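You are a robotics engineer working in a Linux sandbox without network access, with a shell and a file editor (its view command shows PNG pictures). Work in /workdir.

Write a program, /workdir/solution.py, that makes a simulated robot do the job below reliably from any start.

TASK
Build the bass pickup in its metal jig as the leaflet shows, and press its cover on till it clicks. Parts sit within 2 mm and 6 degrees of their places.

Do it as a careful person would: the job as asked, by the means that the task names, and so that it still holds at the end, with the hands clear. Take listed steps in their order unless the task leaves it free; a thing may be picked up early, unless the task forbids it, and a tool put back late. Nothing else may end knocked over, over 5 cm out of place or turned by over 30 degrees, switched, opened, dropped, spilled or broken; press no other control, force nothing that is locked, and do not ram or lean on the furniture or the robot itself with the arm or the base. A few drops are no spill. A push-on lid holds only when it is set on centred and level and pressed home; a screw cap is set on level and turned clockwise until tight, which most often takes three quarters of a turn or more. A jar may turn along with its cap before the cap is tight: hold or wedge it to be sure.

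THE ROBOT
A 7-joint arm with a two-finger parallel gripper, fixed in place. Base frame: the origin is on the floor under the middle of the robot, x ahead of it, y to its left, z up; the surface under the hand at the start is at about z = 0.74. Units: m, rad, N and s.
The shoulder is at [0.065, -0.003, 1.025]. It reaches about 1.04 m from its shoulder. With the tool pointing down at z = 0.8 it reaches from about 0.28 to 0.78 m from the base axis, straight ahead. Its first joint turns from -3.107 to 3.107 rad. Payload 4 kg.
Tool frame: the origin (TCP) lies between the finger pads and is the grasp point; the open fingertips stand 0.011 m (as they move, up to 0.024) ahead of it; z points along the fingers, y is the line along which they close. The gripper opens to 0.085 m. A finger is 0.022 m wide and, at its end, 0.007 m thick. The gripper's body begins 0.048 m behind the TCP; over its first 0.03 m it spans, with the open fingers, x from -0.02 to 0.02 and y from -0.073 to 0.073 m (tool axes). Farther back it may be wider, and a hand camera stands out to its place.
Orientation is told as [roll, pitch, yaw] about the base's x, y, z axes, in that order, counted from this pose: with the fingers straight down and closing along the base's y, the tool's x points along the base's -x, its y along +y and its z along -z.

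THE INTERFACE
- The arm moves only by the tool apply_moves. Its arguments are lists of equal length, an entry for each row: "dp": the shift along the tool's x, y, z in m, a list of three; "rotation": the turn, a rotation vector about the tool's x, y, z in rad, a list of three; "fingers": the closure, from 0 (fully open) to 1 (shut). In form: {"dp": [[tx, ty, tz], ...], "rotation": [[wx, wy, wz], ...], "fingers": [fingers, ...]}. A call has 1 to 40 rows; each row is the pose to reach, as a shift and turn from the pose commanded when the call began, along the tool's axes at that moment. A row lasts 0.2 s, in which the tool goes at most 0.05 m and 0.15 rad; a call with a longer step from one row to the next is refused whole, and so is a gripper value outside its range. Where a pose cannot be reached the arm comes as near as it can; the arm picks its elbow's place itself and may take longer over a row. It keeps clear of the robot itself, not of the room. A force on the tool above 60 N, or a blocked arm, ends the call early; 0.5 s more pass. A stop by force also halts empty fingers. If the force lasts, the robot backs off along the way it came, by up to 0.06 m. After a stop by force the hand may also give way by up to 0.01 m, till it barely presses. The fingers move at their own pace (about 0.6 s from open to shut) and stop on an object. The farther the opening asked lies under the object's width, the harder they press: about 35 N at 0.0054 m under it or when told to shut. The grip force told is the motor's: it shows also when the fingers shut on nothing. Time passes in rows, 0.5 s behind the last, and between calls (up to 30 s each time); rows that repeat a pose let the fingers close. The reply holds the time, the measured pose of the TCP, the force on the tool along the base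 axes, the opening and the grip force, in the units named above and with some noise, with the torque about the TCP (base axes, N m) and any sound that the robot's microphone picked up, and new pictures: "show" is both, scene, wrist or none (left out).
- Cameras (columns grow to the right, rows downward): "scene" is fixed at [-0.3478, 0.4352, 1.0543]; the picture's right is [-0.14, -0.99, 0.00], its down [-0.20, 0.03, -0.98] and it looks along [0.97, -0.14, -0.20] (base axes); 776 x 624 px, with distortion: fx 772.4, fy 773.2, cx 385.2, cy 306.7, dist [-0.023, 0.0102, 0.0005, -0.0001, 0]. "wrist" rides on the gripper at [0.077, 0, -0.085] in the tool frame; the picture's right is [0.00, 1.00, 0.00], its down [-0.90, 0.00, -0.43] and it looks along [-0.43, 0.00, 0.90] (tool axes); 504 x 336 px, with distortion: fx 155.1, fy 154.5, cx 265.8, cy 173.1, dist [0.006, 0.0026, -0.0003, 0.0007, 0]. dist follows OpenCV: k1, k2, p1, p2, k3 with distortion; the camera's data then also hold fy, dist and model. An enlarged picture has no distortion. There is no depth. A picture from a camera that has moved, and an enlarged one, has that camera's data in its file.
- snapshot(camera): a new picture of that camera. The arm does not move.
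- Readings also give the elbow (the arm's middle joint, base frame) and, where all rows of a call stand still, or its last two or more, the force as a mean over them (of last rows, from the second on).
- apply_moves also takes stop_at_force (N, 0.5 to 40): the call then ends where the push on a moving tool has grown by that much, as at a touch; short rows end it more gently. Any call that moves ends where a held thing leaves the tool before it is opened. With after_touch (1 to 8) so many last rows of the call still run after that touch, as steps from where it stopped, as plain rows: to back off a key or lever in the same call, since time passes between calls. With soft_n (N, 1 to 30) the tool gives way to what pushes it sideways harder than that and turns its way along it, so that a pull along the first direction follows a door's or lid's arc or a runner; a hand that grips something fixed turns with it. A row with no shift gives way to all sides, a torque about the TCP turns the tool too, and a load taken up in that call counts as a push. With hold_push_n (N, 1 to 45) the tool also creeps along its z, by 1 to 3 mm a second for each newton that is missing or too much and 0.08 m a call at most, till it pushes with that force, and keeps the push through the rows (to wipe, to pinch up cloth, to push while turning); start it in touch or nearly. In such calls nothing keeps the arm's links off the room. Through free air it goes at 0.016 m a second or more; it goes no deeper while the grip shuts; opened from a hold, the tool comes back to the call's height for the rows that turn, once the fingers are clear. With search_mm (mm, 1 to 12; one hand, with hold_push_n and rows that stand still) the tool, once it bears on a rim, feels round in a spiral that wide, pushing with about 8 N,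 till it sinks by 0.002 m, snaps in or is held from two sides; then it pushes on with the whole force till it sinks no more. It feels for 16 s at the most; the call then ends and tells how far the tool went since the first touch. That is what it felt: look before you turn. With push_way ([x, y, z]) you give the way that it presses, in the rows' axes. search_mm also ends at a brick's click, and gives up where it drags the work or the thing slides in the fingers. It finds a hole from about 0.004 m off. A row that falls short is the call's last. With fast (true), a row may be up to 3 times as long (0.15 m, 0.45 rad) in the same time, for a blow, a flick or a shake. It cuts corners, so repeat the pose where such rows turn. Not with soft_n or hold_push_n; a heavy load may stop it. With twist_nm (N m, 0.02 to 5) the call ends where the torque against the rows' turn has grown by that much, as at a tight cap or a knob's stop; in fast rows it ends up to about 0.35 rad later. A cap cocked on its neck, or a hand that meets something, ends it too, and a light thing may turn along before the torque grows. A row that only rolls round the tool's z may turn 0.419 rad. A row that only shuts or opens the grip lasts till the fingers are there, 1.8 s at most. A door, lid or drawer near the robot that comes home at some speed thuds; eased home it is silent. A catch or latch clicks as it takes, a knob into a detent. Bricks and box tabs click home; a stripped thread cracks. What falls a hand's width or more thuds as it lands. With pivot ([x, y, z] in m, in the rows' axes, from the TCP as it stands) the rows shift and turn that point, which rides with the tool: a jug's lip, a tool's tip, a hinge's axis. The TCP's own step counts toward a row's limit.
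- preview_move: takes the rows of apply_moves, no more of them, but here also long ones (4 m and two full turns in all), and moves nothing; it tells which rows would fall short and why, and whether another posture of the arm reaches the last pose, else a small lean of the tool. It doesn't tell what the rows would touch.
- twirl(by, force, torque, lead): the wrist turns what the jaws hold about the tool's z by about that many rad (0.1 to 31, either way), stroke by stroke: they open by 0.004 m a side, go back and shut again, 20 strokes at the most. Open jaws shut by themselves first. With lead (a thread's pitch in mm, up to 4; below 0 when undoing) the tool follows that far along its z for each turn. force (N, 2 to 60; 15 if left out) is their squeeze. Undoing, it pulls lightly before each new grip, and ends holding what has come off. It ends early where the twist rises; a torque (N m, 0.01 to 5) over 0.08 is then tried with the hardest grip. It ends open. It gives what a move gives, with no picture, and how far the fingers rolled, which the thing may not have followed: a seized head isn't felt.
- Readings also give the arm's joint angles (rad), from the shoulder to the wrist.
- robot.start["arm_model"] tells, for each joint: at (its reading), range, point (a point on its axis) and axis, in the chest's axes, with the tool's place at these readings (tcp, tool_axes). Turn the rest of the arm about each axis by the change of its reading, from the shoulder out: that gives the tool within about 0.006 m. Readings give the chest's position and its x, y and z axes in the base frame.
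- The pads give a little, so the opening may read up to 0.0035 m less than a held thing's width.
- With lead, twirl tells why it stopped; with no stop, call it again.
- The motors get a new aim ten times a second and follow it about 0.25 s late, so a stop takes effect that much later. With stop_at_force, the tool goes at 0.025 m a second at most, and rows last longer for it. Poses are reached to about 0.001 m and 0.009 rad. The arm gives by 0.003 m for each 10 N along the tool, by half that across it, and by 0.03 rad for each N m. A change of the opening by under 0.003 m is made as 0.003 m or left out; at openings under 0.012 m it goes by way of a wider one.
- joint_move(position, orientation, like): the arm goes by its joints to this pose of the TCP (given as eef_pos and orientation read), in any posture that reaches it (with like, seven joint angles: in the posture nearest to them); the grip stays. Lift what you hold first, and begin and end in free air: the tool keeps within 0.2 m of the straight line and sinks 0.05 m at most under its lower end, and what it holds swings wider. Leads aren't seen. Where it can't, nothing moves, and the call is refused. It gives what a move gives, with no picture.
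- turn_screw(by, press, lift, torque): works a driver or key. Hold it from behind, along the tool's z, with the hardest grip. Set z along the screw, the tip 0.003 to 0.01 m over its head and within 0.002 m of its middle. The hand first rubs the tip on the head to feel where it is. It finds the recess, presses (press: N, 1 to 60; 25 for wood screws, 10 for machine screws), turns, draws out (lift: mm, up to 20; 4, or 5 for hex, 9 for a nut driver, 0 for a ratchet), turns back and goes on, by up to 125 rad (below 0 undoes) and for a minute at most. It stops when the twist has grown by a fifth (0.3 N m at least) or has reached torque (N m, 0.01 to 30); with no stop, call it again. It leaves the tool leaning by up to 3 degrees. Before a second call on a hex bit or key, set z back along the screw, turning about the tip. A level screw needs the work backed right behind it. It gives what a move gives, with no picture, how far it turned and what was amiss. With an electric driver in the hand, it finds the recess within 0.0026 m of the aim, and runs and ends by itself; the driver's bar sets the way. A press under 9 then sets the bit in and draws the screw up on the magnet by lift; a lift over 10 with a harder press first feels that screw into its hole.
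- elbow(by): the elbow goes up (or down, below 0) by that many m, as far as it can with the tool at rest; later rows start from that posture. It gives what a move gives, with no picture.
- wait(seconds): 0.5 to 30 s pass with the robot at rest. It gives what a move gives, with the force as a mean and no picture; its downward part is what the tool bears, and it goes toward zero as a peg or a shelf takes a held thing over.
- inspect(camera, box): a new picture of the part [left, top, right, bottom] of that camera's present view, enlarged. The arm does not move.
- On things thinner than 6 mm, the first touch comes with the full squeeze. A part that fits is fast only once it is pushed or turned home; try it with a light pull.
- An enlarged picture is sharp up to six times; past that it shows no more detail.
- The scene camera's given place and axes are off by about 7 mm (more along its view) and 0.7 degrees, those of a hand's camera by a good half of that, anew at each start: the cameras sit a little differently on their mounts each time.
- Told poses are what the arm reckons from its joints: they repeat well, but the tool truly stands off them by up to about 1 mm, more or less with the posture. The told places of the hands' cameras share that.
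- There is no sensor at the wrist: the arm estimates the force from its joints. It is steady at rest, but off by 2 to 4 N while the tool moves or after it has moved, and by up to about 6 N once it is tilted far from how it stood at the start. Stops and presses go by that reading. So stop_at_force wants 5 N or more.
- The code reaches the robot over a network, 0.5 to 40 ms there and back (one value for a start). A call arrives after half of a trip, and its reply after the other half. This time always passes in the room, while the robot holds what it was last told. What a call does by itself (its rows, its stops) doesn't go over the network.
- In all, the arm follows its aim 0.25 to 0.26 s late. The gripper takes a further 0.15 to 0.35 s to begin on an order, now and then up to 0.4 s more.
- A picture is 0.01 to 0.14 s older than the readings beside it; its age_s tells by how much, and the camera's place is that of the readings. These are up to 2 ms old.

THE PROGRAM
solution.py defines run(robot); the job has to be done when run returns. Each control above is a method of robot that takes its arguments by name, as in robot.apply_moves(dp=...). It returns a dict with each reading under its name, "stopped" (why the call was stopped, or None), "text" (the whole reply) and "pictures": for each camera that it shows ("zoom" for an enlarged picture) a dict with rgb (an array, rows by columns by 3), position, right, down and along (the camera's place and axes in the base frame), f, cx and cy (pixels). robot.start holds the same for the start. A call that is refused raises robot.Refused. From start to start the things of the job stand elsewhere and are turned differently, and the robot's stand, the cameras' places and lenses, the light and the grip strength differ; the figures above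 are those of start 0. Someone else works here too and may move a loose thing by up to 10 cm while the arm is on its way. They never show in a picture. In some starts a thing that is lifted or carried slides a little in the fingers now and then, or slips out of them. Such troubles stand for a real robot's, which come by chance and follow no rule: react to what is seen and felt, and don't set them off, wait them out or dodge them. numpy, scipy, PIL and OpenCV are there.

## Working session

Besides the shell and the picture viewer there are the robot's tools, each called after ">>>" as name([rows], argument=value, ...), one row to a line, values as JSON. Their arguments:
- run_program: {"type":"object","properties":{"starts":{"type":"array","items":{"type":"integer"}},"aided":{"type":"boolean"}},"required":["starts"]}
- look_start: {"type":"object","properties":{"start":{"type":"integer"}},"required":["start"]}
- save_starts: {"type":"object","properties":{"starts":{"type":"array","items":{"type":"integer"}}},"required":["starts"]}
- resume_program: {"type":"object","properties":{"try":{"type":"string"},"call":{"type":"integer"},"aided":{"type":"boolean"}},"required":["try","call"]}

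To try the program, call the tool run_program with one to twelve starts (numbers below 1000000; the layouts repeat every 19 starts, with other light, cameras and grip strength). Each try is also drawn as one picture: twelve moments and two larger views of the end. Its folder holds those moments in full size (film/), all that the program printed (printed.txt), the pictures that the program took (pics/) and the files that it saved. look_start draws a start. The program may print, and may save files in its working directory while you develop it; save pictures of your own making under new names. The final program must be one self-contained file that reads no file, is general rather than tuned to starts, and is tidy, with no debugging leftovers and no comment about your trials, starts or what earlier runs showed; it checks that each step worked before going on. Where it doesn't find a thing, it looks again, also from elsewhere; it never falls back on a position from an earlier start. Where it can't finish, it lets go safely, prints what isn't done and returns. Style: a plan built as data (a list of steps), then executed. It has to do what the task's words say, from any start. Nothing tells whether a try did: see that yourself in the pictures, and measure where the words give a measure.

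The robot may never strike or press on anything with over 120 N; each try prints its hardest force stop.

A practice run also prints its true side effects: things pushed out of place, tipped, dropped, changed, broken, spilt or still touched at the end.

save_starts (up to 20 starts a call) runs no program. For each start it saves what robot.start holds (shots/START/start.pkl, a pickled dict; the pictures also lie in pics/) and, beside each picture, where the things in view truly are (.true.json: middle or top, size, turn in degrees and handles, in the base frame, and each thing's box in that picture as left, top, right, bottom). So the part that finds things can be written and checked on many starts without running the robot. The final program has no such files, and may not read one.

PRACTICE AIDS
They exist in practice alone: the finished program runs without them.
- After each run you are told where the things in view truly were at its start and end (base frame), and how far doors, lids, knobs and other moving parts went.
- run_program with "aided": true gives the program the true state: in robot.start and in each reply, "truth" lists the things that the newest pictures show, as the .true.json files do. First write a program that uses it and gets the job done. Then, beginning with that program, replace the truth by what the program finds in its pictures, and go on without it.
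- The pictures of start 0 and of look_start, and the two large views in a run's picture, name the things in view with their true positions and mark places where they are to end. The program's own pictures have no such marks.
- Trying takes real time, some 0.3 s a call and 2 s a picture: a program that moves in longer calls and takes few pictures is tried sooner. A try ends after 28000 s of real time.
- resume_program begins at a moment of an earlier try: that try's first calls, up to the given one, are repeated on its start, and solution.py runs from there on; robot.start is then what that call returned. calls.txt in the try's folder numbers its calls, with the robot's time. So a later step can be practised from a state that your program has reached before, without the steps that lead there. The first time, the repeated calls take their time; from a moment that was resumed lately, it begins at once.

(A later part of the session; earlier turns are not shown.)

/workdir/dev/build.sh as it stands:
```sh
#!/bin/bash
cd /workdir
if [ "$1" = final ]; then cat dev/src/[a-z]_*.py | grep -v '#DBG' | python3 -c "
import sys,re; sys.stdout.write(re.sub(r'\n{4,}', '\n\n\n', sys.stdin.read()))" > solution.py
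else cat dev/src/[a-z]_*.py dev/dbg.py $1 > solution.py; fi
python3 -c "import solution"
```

>>> run_program(starts=[76,77,78,79,80,81,82,83,85,86,87,88])

```text
start 76: the program ran to its end; ended at 499 s after 335 calls; force stops 0; side effects: none; picture: runs/041_start76/film.png
truly, at the start (base frame, m): brass baseplate middle [0.451, 0.611, 0.751], turned -157.0 degrees; grey ferrite bar middle [0.387, 0.45, 0.744], turned 131.0 degrees; wound bobbin middle [0.365, 0.357, 0.746], turned 36.0 degrees; wound bobbin middle [0.341, 0.56, 0.746], turned -169.0 degrees; steel pole piece middle [0.32, 0.38, 0.751], turned -56.0 degrees; steel pole piece middle [0.674, 0.423, 0.751], turned 147.0 degrees; steel pole piece middle [0.566, 0.557, 0.751], turned -130.0 degrees; steel pole piece middle [0.543, 0.524, 0.751], turned 120.0 degrees; steel pole piece middle [0.457, 0.404, 0.751], turned 81.0 degrees; steel pole piece middle [0.593, 0.197, 0.751], turned 175.0 degrees; steel pole piece middle [0.681, 0.25, 0.751], turned -70.0 degrees; steel pole piece middle [0.389, 0.526, 0.751], turned -66.0 degrees; cream bass pickup cover middle [0.442, 0.305, 0.751], turned -134.0 degrees; pole block middle [0.571, 0.324, 0.748], turned -45.0 degrees
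truly, at the end (base frame, m): brass baseplate middle [0.504, 0.476, 0.769], turned -45.0 degrees; wound bobbin middle [0.512, 0.484, 0.775], turned 135.0 degrees; wound bobbin middle [0.496, 0.469, 0.775], turned -45.0 degrees; steel pole piece middle [0.492, 0.504, 0.772], turned -60.0 degrees; steel pole piece middle [0.489, 0.475, 0.772], turned -146.0 degrees; steel pole piece middle [0.503, 0.462, 0.772], turned -60.0 degrees; steel pole piece middle [0.476, 0.489, 0.772], turned -151.0 degrees; steel pole piece middle [0.518, 0.477, 0.772], turned 96.0 degrees; steel pole piece middle [0.516, 0.449, 0.772], turned 174.0 degrees; steel pole piece middle [0.505, 0.491, 0.772], turned -66.0 degrees; steel pole piece middle [0.532, 0.464, 0.772], turned -57.0 degrees; cream bass pickup cover middle [0.504, 0.476, 0.772], turned -45.0 degrees; pole block middle [0.571, 0.324, 0.748], turned -45.0 degrees
The pickup is built and its cover has clicked.

start 77: the program ran to its end; ended at 528 s after 349 calls; force stops 0; side effects: none; picture: runs/041_start77/film.png
truly, at the start (base frame, m): brass baseplate middle [0.522, 0.547, 0.751], turned 111.0 degrees; grey ferrite bar middle [0.45, 0.448, 0.744], turned 152.0 degrees; wound bobbin middle [0.382, 0.511, 0.746], turned -37.0 degrees; wound bobbin middle [0.517, 0.293, 0.746], turned 117.0 degrees; steel pole piece middle [0.351, 0.433, 0.751], turned 52.0 degrees; steel pole piece middle [0.486, 0.496, 0.751], turned 157.0 degrees; steel pole piece middle [0.464, 0.366, 0.751], turned -108.0 degrees; steel pole piece middle [0.418, 0.359, 0.751], turned -21.0 degrees; steel pole piece middle [0.464, 0.204, 0.751], turned -107.0 degrees; steel pole piece middle [0.668, 0.148, 0.751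], turned -134.0 degrees; steel pole piece middle [0.404, 0.398, 0.751], turned -167.0 degrees; steel pole piece middle [0.581, 0.109, 0.751], turned 40.0 degrees; cream bass pickup cover middle [0.76, 0.324, 0.751], turned -44.0 degrees; pole block middle [0.642, 0.253, 0.748], turned -45.0 degrees
truly, at the end (base frame, m): brass baseplate middle [0.575, 0.406, 0.769], turned 135.0 degrees; wound bobbin middle [0.567, 0.398, 0.775], turned 135.0 degrees; wound bobbin middle [0.583, 0.414, 0.775], turned 135.0 degrees; steel pole piece middle [0.547, 0.419, 0.772], turned -148.0 degrees; steel pole piece middle [0.56, 0.405, 0.772], turned 147.0 degrees; steel pole piece middle [0.576, 0.421, 0.772], turned -109.0 degrees; steel pole piece middle [0.589, 0.407, 0.772], turned -28.0 degrees; steel pole piece middle [0.562, 0.434, 0.772], turned -99.0 degrees; steel pole piece middle [0.587, 0.378, 0.772], turned -123.0 degrees; steel pole piece middle [0.603, 0.394, 0.772], turned -165.0 degrees; steel pole piece middle [0.574, 0.392, 0.772], turned 47.0 degrees; cream bass pickup cover middle [0.575, 0.406, 0.772], turned -45.0 degrees; pole block middle [0.642, 0.253, 0.748], turned -45.0 degrees
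The pickup is built and its cover has clicked.

start 78: the program ran to its end; ended at 599 s after 380 calls; force stops 0; side effects: none; picture: runs/041_start78/film.png
truly, at the start (base frame, m): brass baseplate middle [0.546, 0.573, 0.751], turned -41.0 degrees; grey ferrite bar middle [0.269, 0.652, 0.744], turned -88.0 degrees; wound bobbin middle [0.387, 0.327, 0.746], turned -46.0 degrees; wound bobbin middle [0.302, 0.59, 0.746], turned 45.0 degrees; steel pole piece middle [0.346, 0.549, 0.751], turned -53.0 degrees; steel pole piece middle [0.342, 0.498, 0.751], turned 88.0 degrees; steel pole piece middle [0.672, 0.458, 0.751], turned 25.0 degrees; steel pole piece middle [0.57, 0.477, 0.751], turned 146.0 degrees; steel pole piece middle [0.226, 0.431, 0.751], turned -82.0 degrees; steel pole piece middle [0.356, 0.41, 0.751], turned -85.0 degrees; steel pole piece middle [0.365, 0.578, 0.751], turned 143.0 degrees; steel pole piece middle [0.379, 0.618, 0.751], turned -28.0 degrees; cream bass pickup cover middle [0.633, 0.262, 0.751], turned -143.0 degrees; hand brush middle [0.085, 0.7, 0.889], turned -43.0 degrees
truly, at the end (base frame, m): brass baseplate middle [0.469, 0.512, 0.769], turned -45.0 degrees; wound bobbin middle [0.477, 0.52, 0.775], turned -45.0 degrees; wound bobbin middle [0.461, 0.504, 0.775], turned 135.0 degrees; steel pole piece middle [0.482, 0.484, 0.772], turned -60.0 degrees; steel pole piece middle [0.457, 0.54, 0.772], turned 91.0 degrees; steel pole piece middle [0.442, 0.524, 0.772], turned 20.0 degrees; steel pole piece middle [0.484, 0.513, 0.772], turned 151.0 degrees; steel pole piece middle [0.455, 0.511, 0.772], turned -69.0 degrees; steel pole piece middle [0.47, 0.526, 0.772], turned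 -81.0 degrees; steel pole piece middle [0.468, 0.497, 0.772], turned 151.0 degrees; steel pole piece middle [0.497, 0.5, 0.772], turned -31.0 degrees; cream bass pickup cover middle [0.469, 0.512, 0.772], turned -45.0 degrees; pole block middle [0.536, 0.359, 0.748], turned -45.0 degrees; bass pickup leaflet middle [0.701, 0.643, 0.873], turned -41.0 degrees
The pickup is built and its cover has clicked.

start 79: the program ran to its end; ended at 515 s after 340 calls; force stops 0; side effects: none; picture: runs/041_start79/film.png
truly, at the start (base frame, m): brass baseplate middle [0.458, 0.582, 0.751], turned -32.0 degrees; grey ferrite bar middle [0.591, 0.433, 0.744], turned -63.0 degrees; wound bobbin middle [0.38, 0.41, 0.746], turned 137.0 degrees; wound bobbin middle [0.315, 0.369, 0.746], turned -175.0 degrees; steel pole piece middle [0.639, 0.357, 0.751], turned -1.0 degrees; steel pole piece middle [0.255, 0.387, 0.751], turned 172.0 degrees; steel pole piece middle [0.319, 0.553, 0.751], turned -94.0 degrees; steel pole piece middle [0.468, 0.33, 0.751], turned -116.0 degrees; steel pole piece middle [0.457, 0.262, 0.751], turned -176.0 degrees; steel pole piece middle [0.425, 0.3, 0.751], turned 101.0 degrees; steel pole piece middle [0.473, 0.296, 0.751], turned -147.0 degrees; steel pole piece middle [0.415, 0.344, 0.751], turned -74.0 degrees; cream bass pickup cover middle [0.703, 0.316, 0.751], turned -18.0 degrees; pole block middle [0.571, 0.253, 0.748], turned -45.0 degrees
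truly, at the end (base frame, m): brass baseplate middle [0.504, 0.406, 0.769], turned -45.0 degrees; wound bobbin middle [0.512, 0.414, 0.775], turned 135.0 degrees; wound bobbin middle [0.497, 0.398, 0.775], turned 135.0 degrees; steel pole piece middle [0.532, 0.394, 0.772], turned 2.0 degrees; steel pole piece middle [0.49, 0.405, 0.772], turned -88.0 degrees; steel pole piece middle [0.476, 0.418, 0.772], turned 91.0 degrees; steel pole piece middle [0.519, 0.407, 0.772], turned -123.0 degrees; steel pole piece middle [0.505, 0.421, 0.772], turned 178.0 degrees; steel pole piece middle [0.492, 0.434, 0.772], turned 95.0 degrees; steel pole piece middle [0.503, 0.391, 0.772], turned -145.0 degrees; steel pole piece middle [0.517, 0.378, 0.772], turned -61.0 degrees; cream bass pickup cover middle [0.504, 0.406, 0.772], turned -45.0 degrees; pole block middle [0.571, 0.253, 0.748], turned -45.0 degrees
The pickup is built and its cover has clicked.

start 80: the program ran to its end; ended at 518 s after 333 calls; force stops 0; side effects: none; picture: runs/041_start80/film.png
truly, at the start (base frame, m): brass baseplate middle [0.319, 0.562, 0.751], turned -42.0 degrees; grey ferrite bar middle [0.257, 0.369, 0.744], turned -28.0 degrees; wound bobbin middle [0.366, 0.269, 0.746], turned 127.0 degrees; wound bobbin middle [0.217, 0.424, 0.746], turned 32.0 degrees; steel pole piece middle [0.58, 0.181, 0.751], turned 14.0 degrees; steel pole piece middle [0.407, 0.284, 0.751], turned 22.0 degrees; steel pole piece middle [0.437, 0.156, 0.751], turned -66.0 degrees; steel pole piece middle [0.392, 0.519, 0.751], turned 80.0 degrees; steel pole piece middle [0.627, 0.382, 0.751], turned -121.0 degrees; steel pole piece middle [0.256, 0.312, 0.751], turned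 -130.0 degrees; steel pole piece middle [0.399, 0.152, 0.751], turned -118.0 degrees; steel pole piece middle [0.28, 0.259, 0.751], turned -108.0 degrees; cream bass pickup cover middle [0.53, 0.457, 0.751], turned 155.0 degrees; pole block middle [0.501, 0.253, 0.748], turned -45.0 degrees
truly, at the end (base frame, m): brass baseplate middle [0.434, 0.406, 0.769], turned 135.0 degrees; wound bobbin middle [0.442, 0.413, 0.775], turned 135.0 degrees; wound bobbin middle [0.426, 0.398, 0.775], turned 135.0 degrees; steel pole piece middle [0.42, 0.405, 0.772], turned 6.0 degrees; steel pole piece middle [0.422, 0.434, 0.772], turned 30.0 degrees; steel pole piece middle [0.446, 0.378, 0.772], turned -56.0 degrees; steel pole piece middle [0.448, 0.407, 0.772], turned 88.0 degrees; steel pole piece middle [0.462, 0.393, 0.772], turned -116.0 degrees; steel pole piece middle [0.406, 0.418, 0.772], turned -131.0 degrees; steel pole piece middle [0.433, 0.391, 0.772], turned -122.0 degrees; steel pole piece middle [0.435, 0.42, 0.772], turned -114.0 degrees; cream bass pickup cover middle [0.434, 0.406, 0.772], turned 135.0 degrees; pole block middle [0.501, 0.253, 0.748], turned -45.0 degrees
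The pickup is built and its cover has clicked.

start 81: the program ran to its end; ended at 546 s after 361 calls; force stops 0; side effects: none; picture: runs/041_start81/film.png
truly, at the start (base frame, m): brass baseplate middle [0.382, 0.423, 0.751], turned -62.0 degrees; grey ferrite bar middle [0.25, 0.643, 0.744], turned -110.0 degrees; wound bobbin middle [0.517, 0.649, 0.746], turned -54.0 degrees; wound bobbin middle [0.243, 0.492, 0.746], turned 39.0 degrees; steel pole piece middle [0.529, 0.266, 0.751], turned -177.0 degrees; steel pole piece middle [0.324, 0.486, 0.751], turned 11.0 degrees; steel pole piece middle [0.22, 0.541, 0.751], turned 0.0 degrees; steel pole piece middle [0.452, 0.219, 0.751], turned -150.0 degrees; steel pole piece middle [0.641, 0.366, 0.751], turned -88.0 degrees; steel pole piece middle [0.647, 0.412, 0.751], turned -147.0 degrees; steel pole piece middle [0.413, 0.65, 0.751], turned 65.0 degrees; steel pole piece middle [0.325, 0.367, 0.751], turned 127.0 degrees; cream bass pickup cover middle [0.592, 0.506, 0.751], turned 76.0 degrees; pole block middle [0.501, 0.395, 0.748], turned -45.0 degrees; hand brush middle [0.05, 0.735, 0.889], turned -43.0 degrees
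truly, at the end (base frame, m): brass baseplate middle [0.433, 0.547, 0.769], turned -45.0 degrees; wound bobbin middle [0.425, 0.54, 0.775], turned -45.0 degrees; wound bobbin middle [0.441, 0.555, 0.775], turned 135.0 degrees; steel pole piece middle [0.446, 0.52, 0.772], turned -180.0 degrees; steel pole piece middle [0.421, 0.576, 0.772], turned 25.0 degrees; steel pole piece middle [0.432, 0.533, 0.772], turned -30.0 degrees; steel pole piece middle [0.448, 0.549, 0.772], turned -146.0 degrees; steel pole piece middle [0.461, 0.535, 0.772], turned -87.0 degrees; steel pole piece middle [0.419, 0.547, 0.772], turned -150.0 degrees; steel pole piece middle [0.405, 0.56, 0.772], turned 92.0 degrees; steel pole piece middle [0.435, 0.562, 0.772], turned 118.0 degrees; cream bass pickup cover middle [0.433, 0.547, 0.772], turned 135.0 degrees; pole block middle [0.501, 0.395, 0.748], turned -45.0 degrees
The pickup is built and its cover has clicked.

start 82: the program ran to its end; ended at 570 s after 354 calls; force stops 0; side effects: none; picture: runs/041_start82/film.png
truly, at the start (base frame, m): brass baseplate middle [0.222, 0.434, 0.751], turned -132.0 degrees; grey ferrite bar middle [0.306, 0.419, 0.744], turned 44.0 degrees; wound bobbin middle [0.357, 0.291, 0.746], turned -12.0 degrees; wound bobbin middle [0.248, 0.27, 0.746], turned -146.0 degrees; steel pole piece middle [0.261, 0.21, 0.751], turned -20.0 degrees; steel pole piece middle [0.47, 0.036, 0.751], turned -44.0 degrees; steel pole piece middle [0.315, 0.36, 0.751], turned 19.0 degrees; steel pole piece middle [0.447, 0.221, 0.751], turned -63.0 degrees; steel pole piece middle [0.622, 0.21, 0.751], turned -128.0 degrees; steel pole piece middle [0.155, 0.369, 0.751],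 turned 141.0 degrees; steel pole piece middle [0.305, 0.217, 0.751], turned 59.0 degrees; steel pole piece middle [0.342, 0.385, 0.751], turned 156.0 degrees; cream bass pickup cover middle [0.385, 0.122, 0.751], turned -58.0 degrees; pole block middle [0.501, 0.183, 0.748], turned -45.0 degrees
truly, at the end (base frame, m): brass baseplate middle [0.433, 0.335, 0.769], turned -45.0 degrees; wound bobbin middle [0.441, 0.343, 0.775], turned -45.0 degrees; wound bobbin middle [0.425, 0.327, 0.775], turned -45.0 degrees; steel pole piece middle [0.432, 0.321, 0.772], turned -17.0 degrees; steel pole piece middle [0.421, 0.363, 0.772], turned -57.0 degrees; steel pole piece middle [0.461, 0.323, 0.772], turned 24.0 degrees; steel pole piece middle [0.419, 0.334, 0.772], turned -59.0 degrees; steel pole piece middle [0.448, 0.337, 0.772], turned -120.0 degrees; steel pole piece middle [0.405, 0.348, 0.772], turned -60.0 degrees; steel pole piece middle [0.434, 0.35, 0.772], turned 61.0 degrees; steel pole piece middle [0.446, 0.307, 0.772], turned 150.0 degrees; cream bass pickup cover middle [0.433, 0.335, 0.772], turned -45.0 degrees; pole block middle [0.501, 0.183, 0.748], turned -45.0 degrees; bass pickup leaflet middle [0.558, 0.518, 0.873], turned -57.0 degrees
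The pickup is built and its cover has clicked.

start 83: the program ran to its end; ended at 622 s after 379 calls; force stops 0; side effects: none; picture: runs/041_start83/film.png
truly, at the start (base frame, m): brass baseplate middle [0.539, 0.363, 0.751], turned -49.0 degrees; grey ferrite bar middle [0.215, 0.4, 0.744], turned -106.0 degrees; wound bobbin middle [0.346, 0.258, 0.746], turned 115.0 degrees; wound bobbin middle [0.256, 0.315, 0.746], turned 118.0 degrees; steel pole piece middle [0.343, 0.133, 0.751], turned -167.0 degrees; steel pole piece middle [0.595, 0.232, 0.751], turned -9.0 degrees; steel pole piece middle [0.408, 0.415, 0.751], turned 3.0 degrees; steel pole piece middle [0.474, 0.408, 0.751], turned 144.0 degrees; steel pole piece middle [0.434, 0.033, 0.751], turned 176.0 degrees; steel pole piece middle [0.558, 0.269, 0.751], turned 99.0 degrees; steel pole piece middle [0.609, 0.103, 0.751], turned 35.0 degrees; steel pole piece middle [0.396, 0.061, 0.751], turned -101.0 degrees; cream bass pickup cover middle [0.639, 0.28, 0.751], turned -40.0 degrees; pole block middle [0.536, 0.147, 0.748], turned -45.0 degrees; bass pickup leaflet middle [0.633, 0.527, 0.873], turned -38.0 degrees; hand brush middle [0.085, 0.488, 0.889], turned -43.0 degrees
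truly, at the end (base frame, m): brass baseplate middle [0.469, 0.3, 0.769], turned -45.0 degrees; wound bobbin middle [0.477, 0.308, 0.775], turned 135.0 degrees; wound bobbin middle [0.461, 0.292, 0.775], turned -45.0 degrees; steel pole piece middle [0.47, 0.315, 0.772], turned -165.0 degrees; steel pole piece middle [0.455, 0.299, 0.772], turned 58.0 degrees; steel pole piece middle [0.468, 0.285, 0.772], turned 15.0 degrees; steel pole piece middle [0.483, 0.301, 0.772], turned 151.0 degrees; steel pole piece middle [0.497, 0.288, 0.772], turned -179.0 degrees; steel pole piece middle [0.441, 0.312, 0.772], turned 86.0 degrees; steel pole piece middle [0.481, 0.272, 0.772], turned 39.0 degrees; steel pole piece middle [0.457, 0.328, 0.772], turned -112.0 degrees; cream bass pickup cover middle [0.469, 0.3, 0.772], turned -45.0 degrees; pole block middle [0.536, 0.147, 0.748], turned -45.0 degrees
Trying to set in the ferrite bar: the ferrite bar left the fingers.
Trying to set in the ferrite bar: the ferrite bar is not seen in its seat.
The pickup is built and its cover has clicked.

start 85: the program ran to its end; ended at 624 s after 382 calls; force stops 0; side effects: none; picture: runs/041_start85/film.png
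truly, at the start (base frame, m): brass baseplate middle [0.269, 0.448, 0.751], turned -62.0 degrees; grey ferrite bar middle [0.155, 0.467, 0.744], turned -78.0 degrees; wound bobbin middle [0.467, 0.567, 0.746], turned 23.0 degrees; wound bobbin middle [0.349, 0.292, 0.746], turned 144.0 degrees; steel pole piece middle [0.397, 0.417, 0.751], turned 146.0 degrees; steel pole piece middle [0.313, 0.62, 0.751], turned -28.0 degrees; steel pole piece middle [0.527, 0.259, 0.751], turned -73.0 degrees; steel pole piece middle [0.503, 0.519, 0.751], turned -34.0 degrees; steel pole piece middle [0.613, 0.451, 0.751], turned 86.0 degrees; steel pole piece middle [0.48, 0.46, 0.751], turned 96.0 degrees; steel pole piece middle [0.42, 0.605, 0.751], turned -84.0 degrees; steel pole piece middle [0.441, 0.557, 0.751], turned -53.0 degrees; cream bass pickup cover middle [0.623, 0.32, 0.751], turned -23.0 degrees; pole block middle [0.465, 0.359, 0.748], turned -45.0 degrees
truly, at the end (base frame, m): brass baseplate middle [0.398, 0.512, 0.769], turned -45.0 degrees; wound bobbin middle [0.39, 0.504, 0.775], turned 135.0 degrees; wound bobbin middle [0.405, 0.52, 0.775], turned 135.0 degrees; steel pole piece middle [0.383, 0.511, 0.772], turned -152.0 degrees; steel pole piece middle [0.397, 0.497, 0.772], turned -23.0 degrees; steel pole piece middle [0.399, 0.527, 0.772], turned -68.0 degrees; steel pole piece middle [0.385, 0.54, 0.772], turned -28.0 degrees; steel pole piece middle [0.37, 0.524, 0.772], turned 99.0 degrees; steel pole piece middle [0.412, 0.513, 0.772], turned 88.0 degrees; steel pole piece middle [0.41, 0.484, 0.772], turned -88.0 degrees; steel pole piece middle [0.426, 0.5, 0.772], turned -56.0 degrees; cream bass pickup cover middle [0.398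, 0.512, 0.772], turned -45.0 degrees; pole block middle [0.465, 0.359, 0.748], turned -45.0 degrees
Trying to set in the rear bobbin: the bobbin left the fingers.
The pickup is built and its cover has clicked.

start 86: the program ran to its end; ended at 608 s after 377 calls; force stops 0; side effects: none; picture: runs/041_start86/film.png
truly, at the start (base frame, m): brass baseplate middle [0.462, 0.631, 0.751], turned 144.0 degrees; grey ferrite bar middle [0.36, 0.722, 0.744], turned 178.0 degrees; wound bobbin middle [0.315, 0.636, 0.746], turned 74.0 degrees; wound bobbin middle [0.195, 0.594, 0.746], turned -131.0 degrees; steel pole piece middle [0.414, 0.413, 0.751], turned 31.0 degrees; steel pole piece middle [0.586, 0.467, 0.751], turned 40.0 degrees; steel pole piece middle [0.519, 0.567, 0.751], turned -94.0 degrees; steel pole piece middle [0.29, 0.363, 0.751], turned 56.0 degrees; steel pole piece middle [0.522, 0.335, 0.751], turned -87.0 degrees; steel pole piece middle [0.252, 0.68, 0.751], turned 84.0 degrees; steel pole piece middle [0.241, 0.449, 0.751], turned -81.0 degrees; steel pole piece middle [0.4, 0.353, 0.751], turned -63.0 degrees; cream bass pickup cover middle [0.34, 0.455, 0.751], turned -94.0 degrees; pole block middle [0.5, 0.395, 0.748], turned -45.0 degrees
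truly, at the end (base frame, m): brass baseplate middle [0.434, 0.547, 0.769], turned 135.0 degrees; wound bobbin middle [0.441, 0.555, 0.775], turned 135.0 degrees; wound bobbin middle [0.426, 0.539, 0.775], turned -45.0 degrees; steel pole piece middle [0.435, 0.562, 0.772], turned 31.0 degrees; steel pole piece middle [0.448, 0.548, 0.772], turned 36.0 degrees; steel pole piece middle [0.419, 0.546, 0.772], turned -127.0 degrees; steel pole piece middle [0.462, 0.535, 0.772], turned 63.0 degrees; steel pole piece middle [0.421, 0.576, 0.772], turned -95.0 degrees; steel pole piece middle [0.406, 0.559, 0.772], turned -94.0 degrees; steel pole piece middle [0.446, 0.519, 0.772], turned -92.0 degrees; steel pole piece middle [0.433, 0.533, 0.772], turned -92.0 degrees; cream bass pickup cover middle [0.434, 0.547, 0.772], turned -45.0 degrees; pole block middle [0.5, 0.395, 0.748], turned -45.0 degrees; bass pickup leaflet middle [0.587, 0.727, 0.873], turned -44.0 degrees
The pickup is built and its cover has clicked.

start 87: the program ran to its end; ended at 503 s after 331 calls; force stops 0; side effects: none; picture: runs/041_start87/film.png
truly, at the start (base frame, m): brass baseplate middle [0.246, 0.644, 0.751], turned 153.0 degrees; grey ferrite bar middle [0.268, 0.37, 0.744], turned 148.0 degrees; wound bobbin middle [0.378, 0.508, 0.746], turned 144.0 degrees; wound bobbin middle [0.146, 0.456, 0.746], turned -81.0 degrees; steel pole piece middle [0.326, 0.608, 0.751], turned 151.0 degrees; steel pole piece middle [0.16, 0.342, 0.751], turned 118.0 degrees; steel pole piece middle [0.285, 0.167, 0.751], turned 64.0 degrees; steel pole piece middle [0.471, 0.251, 0.751], turned -148.0 degrees; steel pole piece middle [0.292, 0.313, 0.751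], turned 68.0 degrees; steel pole piece middle [0.437, 0.433, 0.751], turned -121.0 degrees; steel pole piece middle [0.246, 0.304, 0.751], turned -167.0 degrees; steel pole piece middle [0.396, 0.391, 0.751], turned -86.0 degrees; cream bass pickup cover middle [0.48, 0.398, 0.751], turned 50.0 degrees; pole block middle [0.394, 0.289, 0.748], turned -45.0 degrees
truly, at the end (base frame, m): brass baseplate middle [0.327, 0.441, 0.769], turned -45.0 degrees; wound bobbin middle [0.335, 0.449, 0.775], turned 136.0 degrees; wound bobbin middle [0.319, 0.433, 0.775], turned -45.0 degrees; steel pole piece middle [0.313, 0.44, 0.772], turned 151.0 degrees; steel pole piece middle [0.342, 0.442, 0.772], turned 121.0 degrees; steel pole piece middle [0.34, 0.413, 0.772], turned 61.0 degrees; steel pole piece middle [0.326, 0.426, 0.772], turned -150.0 degrees; steel pole piece middle [0.356, 0.429, 0.772], turned 66.0 degrees; steel pole piece middle [0.328, 0.455, 0.772], turned -119.0 degrees; steel pole piece middle [0.314, 0.469, 0.772], turned 179.0 degrees; steel pole piece middle [0.299, 0.453, 0.772], turned -91.0 degrees; cream bass pickup cover middle [0.327, 0.441, 0.772], turned 135.0 degrees; pole block middle [0.394, 0.289, 0.748], turned -45.0 degrees
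The pickup is built and its cover has clicked.

start 88: the program ran to its end; ended at 492 s after 331 calls; force stops 0; side effects: none; picture: runs/041_start88/film.png
truly, at the start (base frame, m): brass baseplate middle [0.367, 0.631, 0.751], turned 22.0 degrees; grey ferrite bar middle [0.365, 0.332, 0.744], turned 121.0 degrees; wound bobbin middle [0.333, 0.457, 0.746], turned 150.0 degrees; wound bobbin middle [0.261, 0.389, 0.746], turned -67.0 degrees; steel pole piece middle [0.425, 0.546, 0.751], turned 135.0 degrees; steel pole piece middle [0.689, 0.371, 0.751], turned 77.0 degrees; steel pole piece middle [0.589, 0.386, 0.751], turned 34.0 degrees; steel pole piece middle [0.515, 0.523, 0.751], turned -2.0 degrees; steel pole piece middle [0.413, 0.355, 0.751], turned 59.0 degrees; steel pole piece middle [0.439, 0.301, 0.751], turned 65.0 degrees; steel pole piece middle [0.611, 0.487, 0.751], turned -43.0 degrees; steel pole piece middle [0.445, 0.181, 0.751], turned 123.0 degrees; cream bass pickup cover middle [0.604, 0.199, 0.751], turned 87.0 degrees; pole block middle [0.536, 0.289, 0.748], turned -45.0 degrees
truly, at the end (base frame, m): brass baseplate middle [0.468, 0.441, 0.769], turned 135.0 degrees; wound bobbin middle [0.476, 0.449, 0.775], turned 135.0 degrees; wound bobbin middle [0.461, 0.433, 0.775], turned -45.0 degrees; steel pole piece middle [0.483, 0.442, 0.772], turned 121.0 degrees; steel pole piece middle [0.454, 0.44, 0.772], turned 65.0 degrees; steel pole piece middle [0.481, 0.413, 0.772], turned 33.0 degrees; steel pole piece middle [0.497, 0.429, 0.772], turned 1.0 degrees; steel pole piece middle [0.456, 0.469, 0.772], turned 62.0 degrees; steel pole piece middle [0.47, 0.456, 0.772], turned 60.0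 degrees; steel pole piece middle [0.441, 0.453, 0.772], turned -90.0 degrees; steel pole piece middle [0.468, 0.426, 0.772], turned 120.0 degrees; cream bass pickup cover middle [0.468, 0.441, 0.772], turned 135.0 degrees; pole block middle [0.536, 0.289, 0.748], turned -45.0 degrees; bass pickup leaflet middle [0.694, 0.587, 0.873], turned -43.0 degrees
The pickup is built and its cover has clicked.
```

```bash
cd /workdir && sed -n '/set in the ferrite bar/,/set in the rear bobbin/p' runs/041_start83/dbg.txt | grep -v travel | cut -c1-150
```

```text
[72/p32] ===== set in the ferrite bar
[75/p33] look ferrite bar [59. 11.  8.] True [216.07 401.05 739.6    0.     0.    74.24] [-1.26  0.09]
[75/p33] pick [   2.78    0.     23.62  109.16 -109.16  -31.3 ] cost 17.5 open 71 slant 32
[79/p33] shut 60.0 [-0.1  0.3 -1. ] [-0.17  0.14 -0.68  0.06 -0.09  0.1 ]
[83/p33] aside [289.68 391.07 739.36   0.     0.    45.03] 1.9 [-0.2  0.7  1.9]
[88/p34] look ferrite bar [59. 11.  8.] True [289.68 391.07 739.36   0.     0.    45.03] [0.68 0.89]
[88/p34] pick [   0.     0.    27.5   -0.  -180.     0. ] cost 0.6 open 23 slant 0
[92/p34] shut 11.3 [ 0.2 -0.3  0.4] [ 0.28  0.25  0.32  0.11 -0.   -0.16]
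[94/p34]    ! stopped in row 15: the held thing left the tool; the commanded pose is now the measured one None 
[94/p34] PRINT Trying to set in the ferrite bar: the ferrite bar left the fingers.
[96/p35] guide [-0.18  0.11 -0.02 -0.   -0.   -0.14] 0.62
[96/p35] seated [-0.   -0.44  0.11  0.55  0.03 -0.22] 0.18
[96/p35] PRINT Trying to set in the ferrite bar: the ferrite bar is not seen in its seat.
[104/p38]   cand 0.0107 0.42 0.76 [461.43 311.67 763.88  -0.49   0.14 148.  ] True
[104/p38]   tone 0.99
[104/p38] retrieve ferrite bar [470.01 298.69 759.86   0.     0.   -45.22] [461.43 311.67 763.88  -0.49   0.14 148.  ]
[104/p38] pick [   4.63   -0.     24.04  111.63 -111.63  -27.83] cost 20.8 open 71 slant 32
[108/p38] shut 60.0 [-0.6  0.9 -1.6] [-0.19  0.38 -0.18 -0.04 -0.09 -0.06]
[112/p38] aside [402.88 249.7  739.36   0.     0.   135.03] 0.7 [-0.3 -2.6  0.3]
[118/p39] look ferrite bar [59. 11.  8.] True [402.88 249.7  739.36   0.     0.   135.03] [ 0.57 -1.26]
[118/p39] pick [ -0.    0.   27.5  -0.  180.   -0. ] cost 0.0 open 23 slant 0
[122/p39] shut 10.8 [ 0.  -0.7 -0.7] [ 0.12  0.17  0.08 -0.   -0.11 -0.11]
[125/p40] held [-0.08  0.03  0.01 -0.01  0.05 -0.14] 0.85
[125/p40] guide [-0.3   0.21 -0.01  0.   -0.   -0.04] 0.75
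[125/p40] off [-0.28 -0.17 31.43 -0.12  0.28  0.31]
[127/p41] held [-0.03 -0.05  0.02 -0.02 -0.02  0.07] 0.79
[127/p41] guide [-0.21  0.31 -0.01  0.   -0.    0.02] 0.74
[127/p41] off [-0.13 -0.03  6.56 -0.15  0.26  0.32]
[128/p41] lower 1.5 short 0.4 [0.18 0.25] [-0.7  0.4 -1.5] None
[131/p42] guide [-0.05  0.55 -0.01  0.   -0.    0.04] 0.77
[131/p42] seated [-0.04  0.26  0.4   0.04 -0.16 -0.22] 0.82
[134/p42] touch -0.09 [-1.2 -1.5  6.4]
[135/p42] ===== set in the rear bobbin
```

View /workdir/runs/041_start83/film.png

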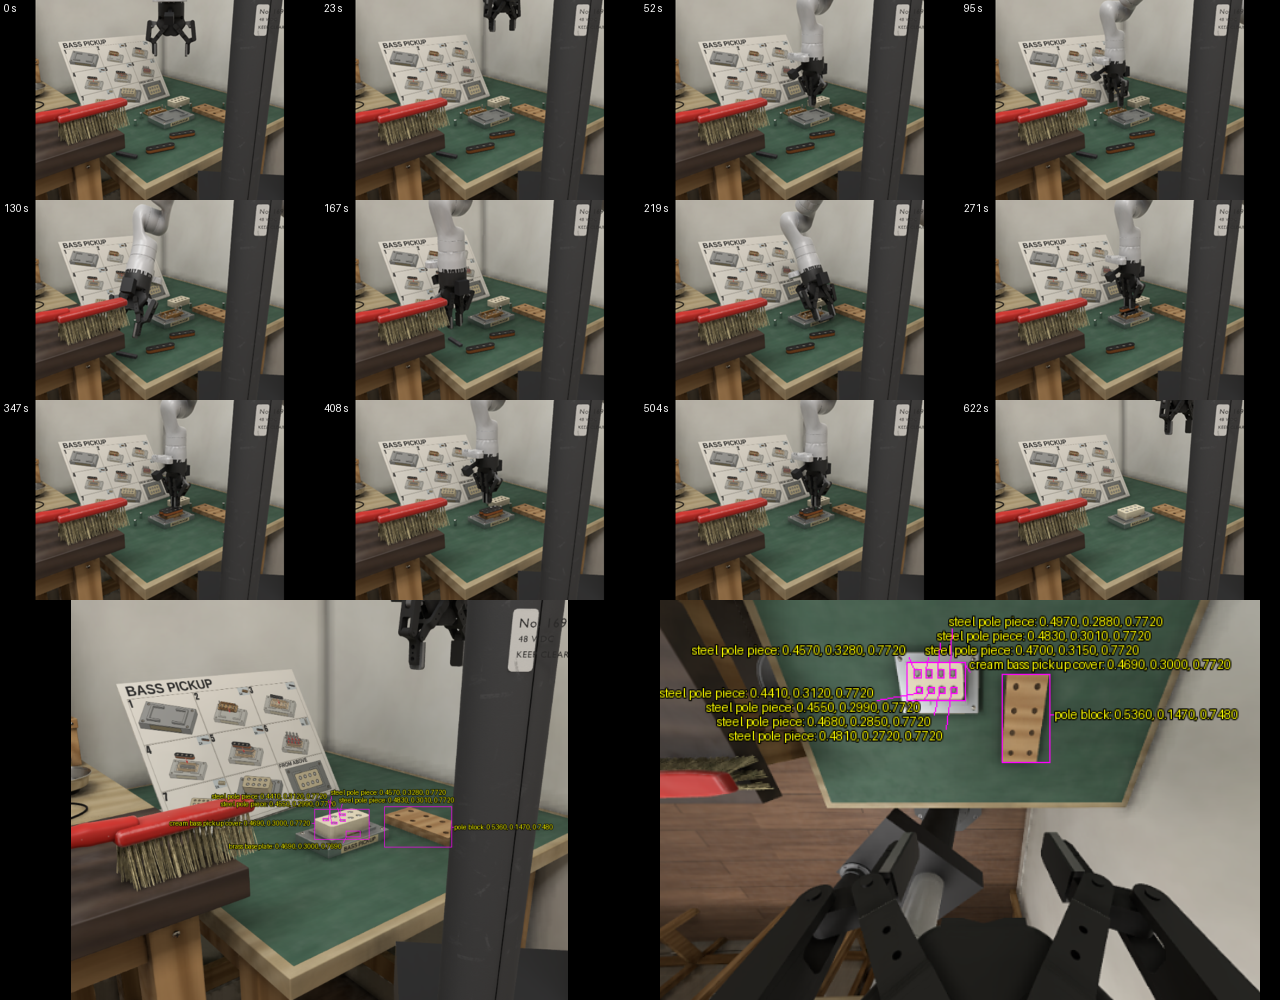

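```bash
cd /workdir && dev/build.sh final && cp solution.py dev/final_042.py && awk 'length>120' solution.py | wc -l; grep -c -i -E "dbg|debug|truth|open\(|pickle" solution.py; diff dev/final_032.py solution.py
```

```text
0
0
534a535
> ELBOW_UP = (0.3, 0.0, 1.6, 0.0, 1.25)       # the second to sixth joints in the working posture
646a648,661
>     def unwind(self, toward):
>         """Takes up the working posture, half way to a place that has room for it.
> 
>         First the hand turns so that the last joint leaves the end of its range, whichever end that is."""
>         shift, roll = toward - self.aim[:3, 3], self.joints[6]
>         self.send([frame(share * shift) @ self.aim @ spin(share * roll) for share in np.linspace(0, 0.5, 16)])
>         if self.stopped:
>             raise Trouble(f"the arm does not get away from where it stands ({self.stopped})")
>         neutral, turn = neutral_yaw(self.aim), Rotation.from_matrix((self.aim @ FINGERS_DOWN)[:3, :3])
>         like = np.array([neutral + np.pi, *ELBOW_UP, posture(self.aim)[5] - neutral])
>         self.take_readings(self.robot.joint_move(position=self.aim[:3, 3].tolist(),
>                                                  orientation=turn.as_euler("xyz").tolist(), like=like.tolist()))
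>         self.aim = self.pose
> 
1354c1369
<         self.go(at_height(self.arm.aim, height))
---
>         self.go(at_height(self.arm.aim, max(height, self.arm.aim[2, 3])))
1355a1371
>         self.arm.unwind(Mat(overviews, TABLE_ABOUT).middle + [0, 0, OVER_EVERYTHING])
```

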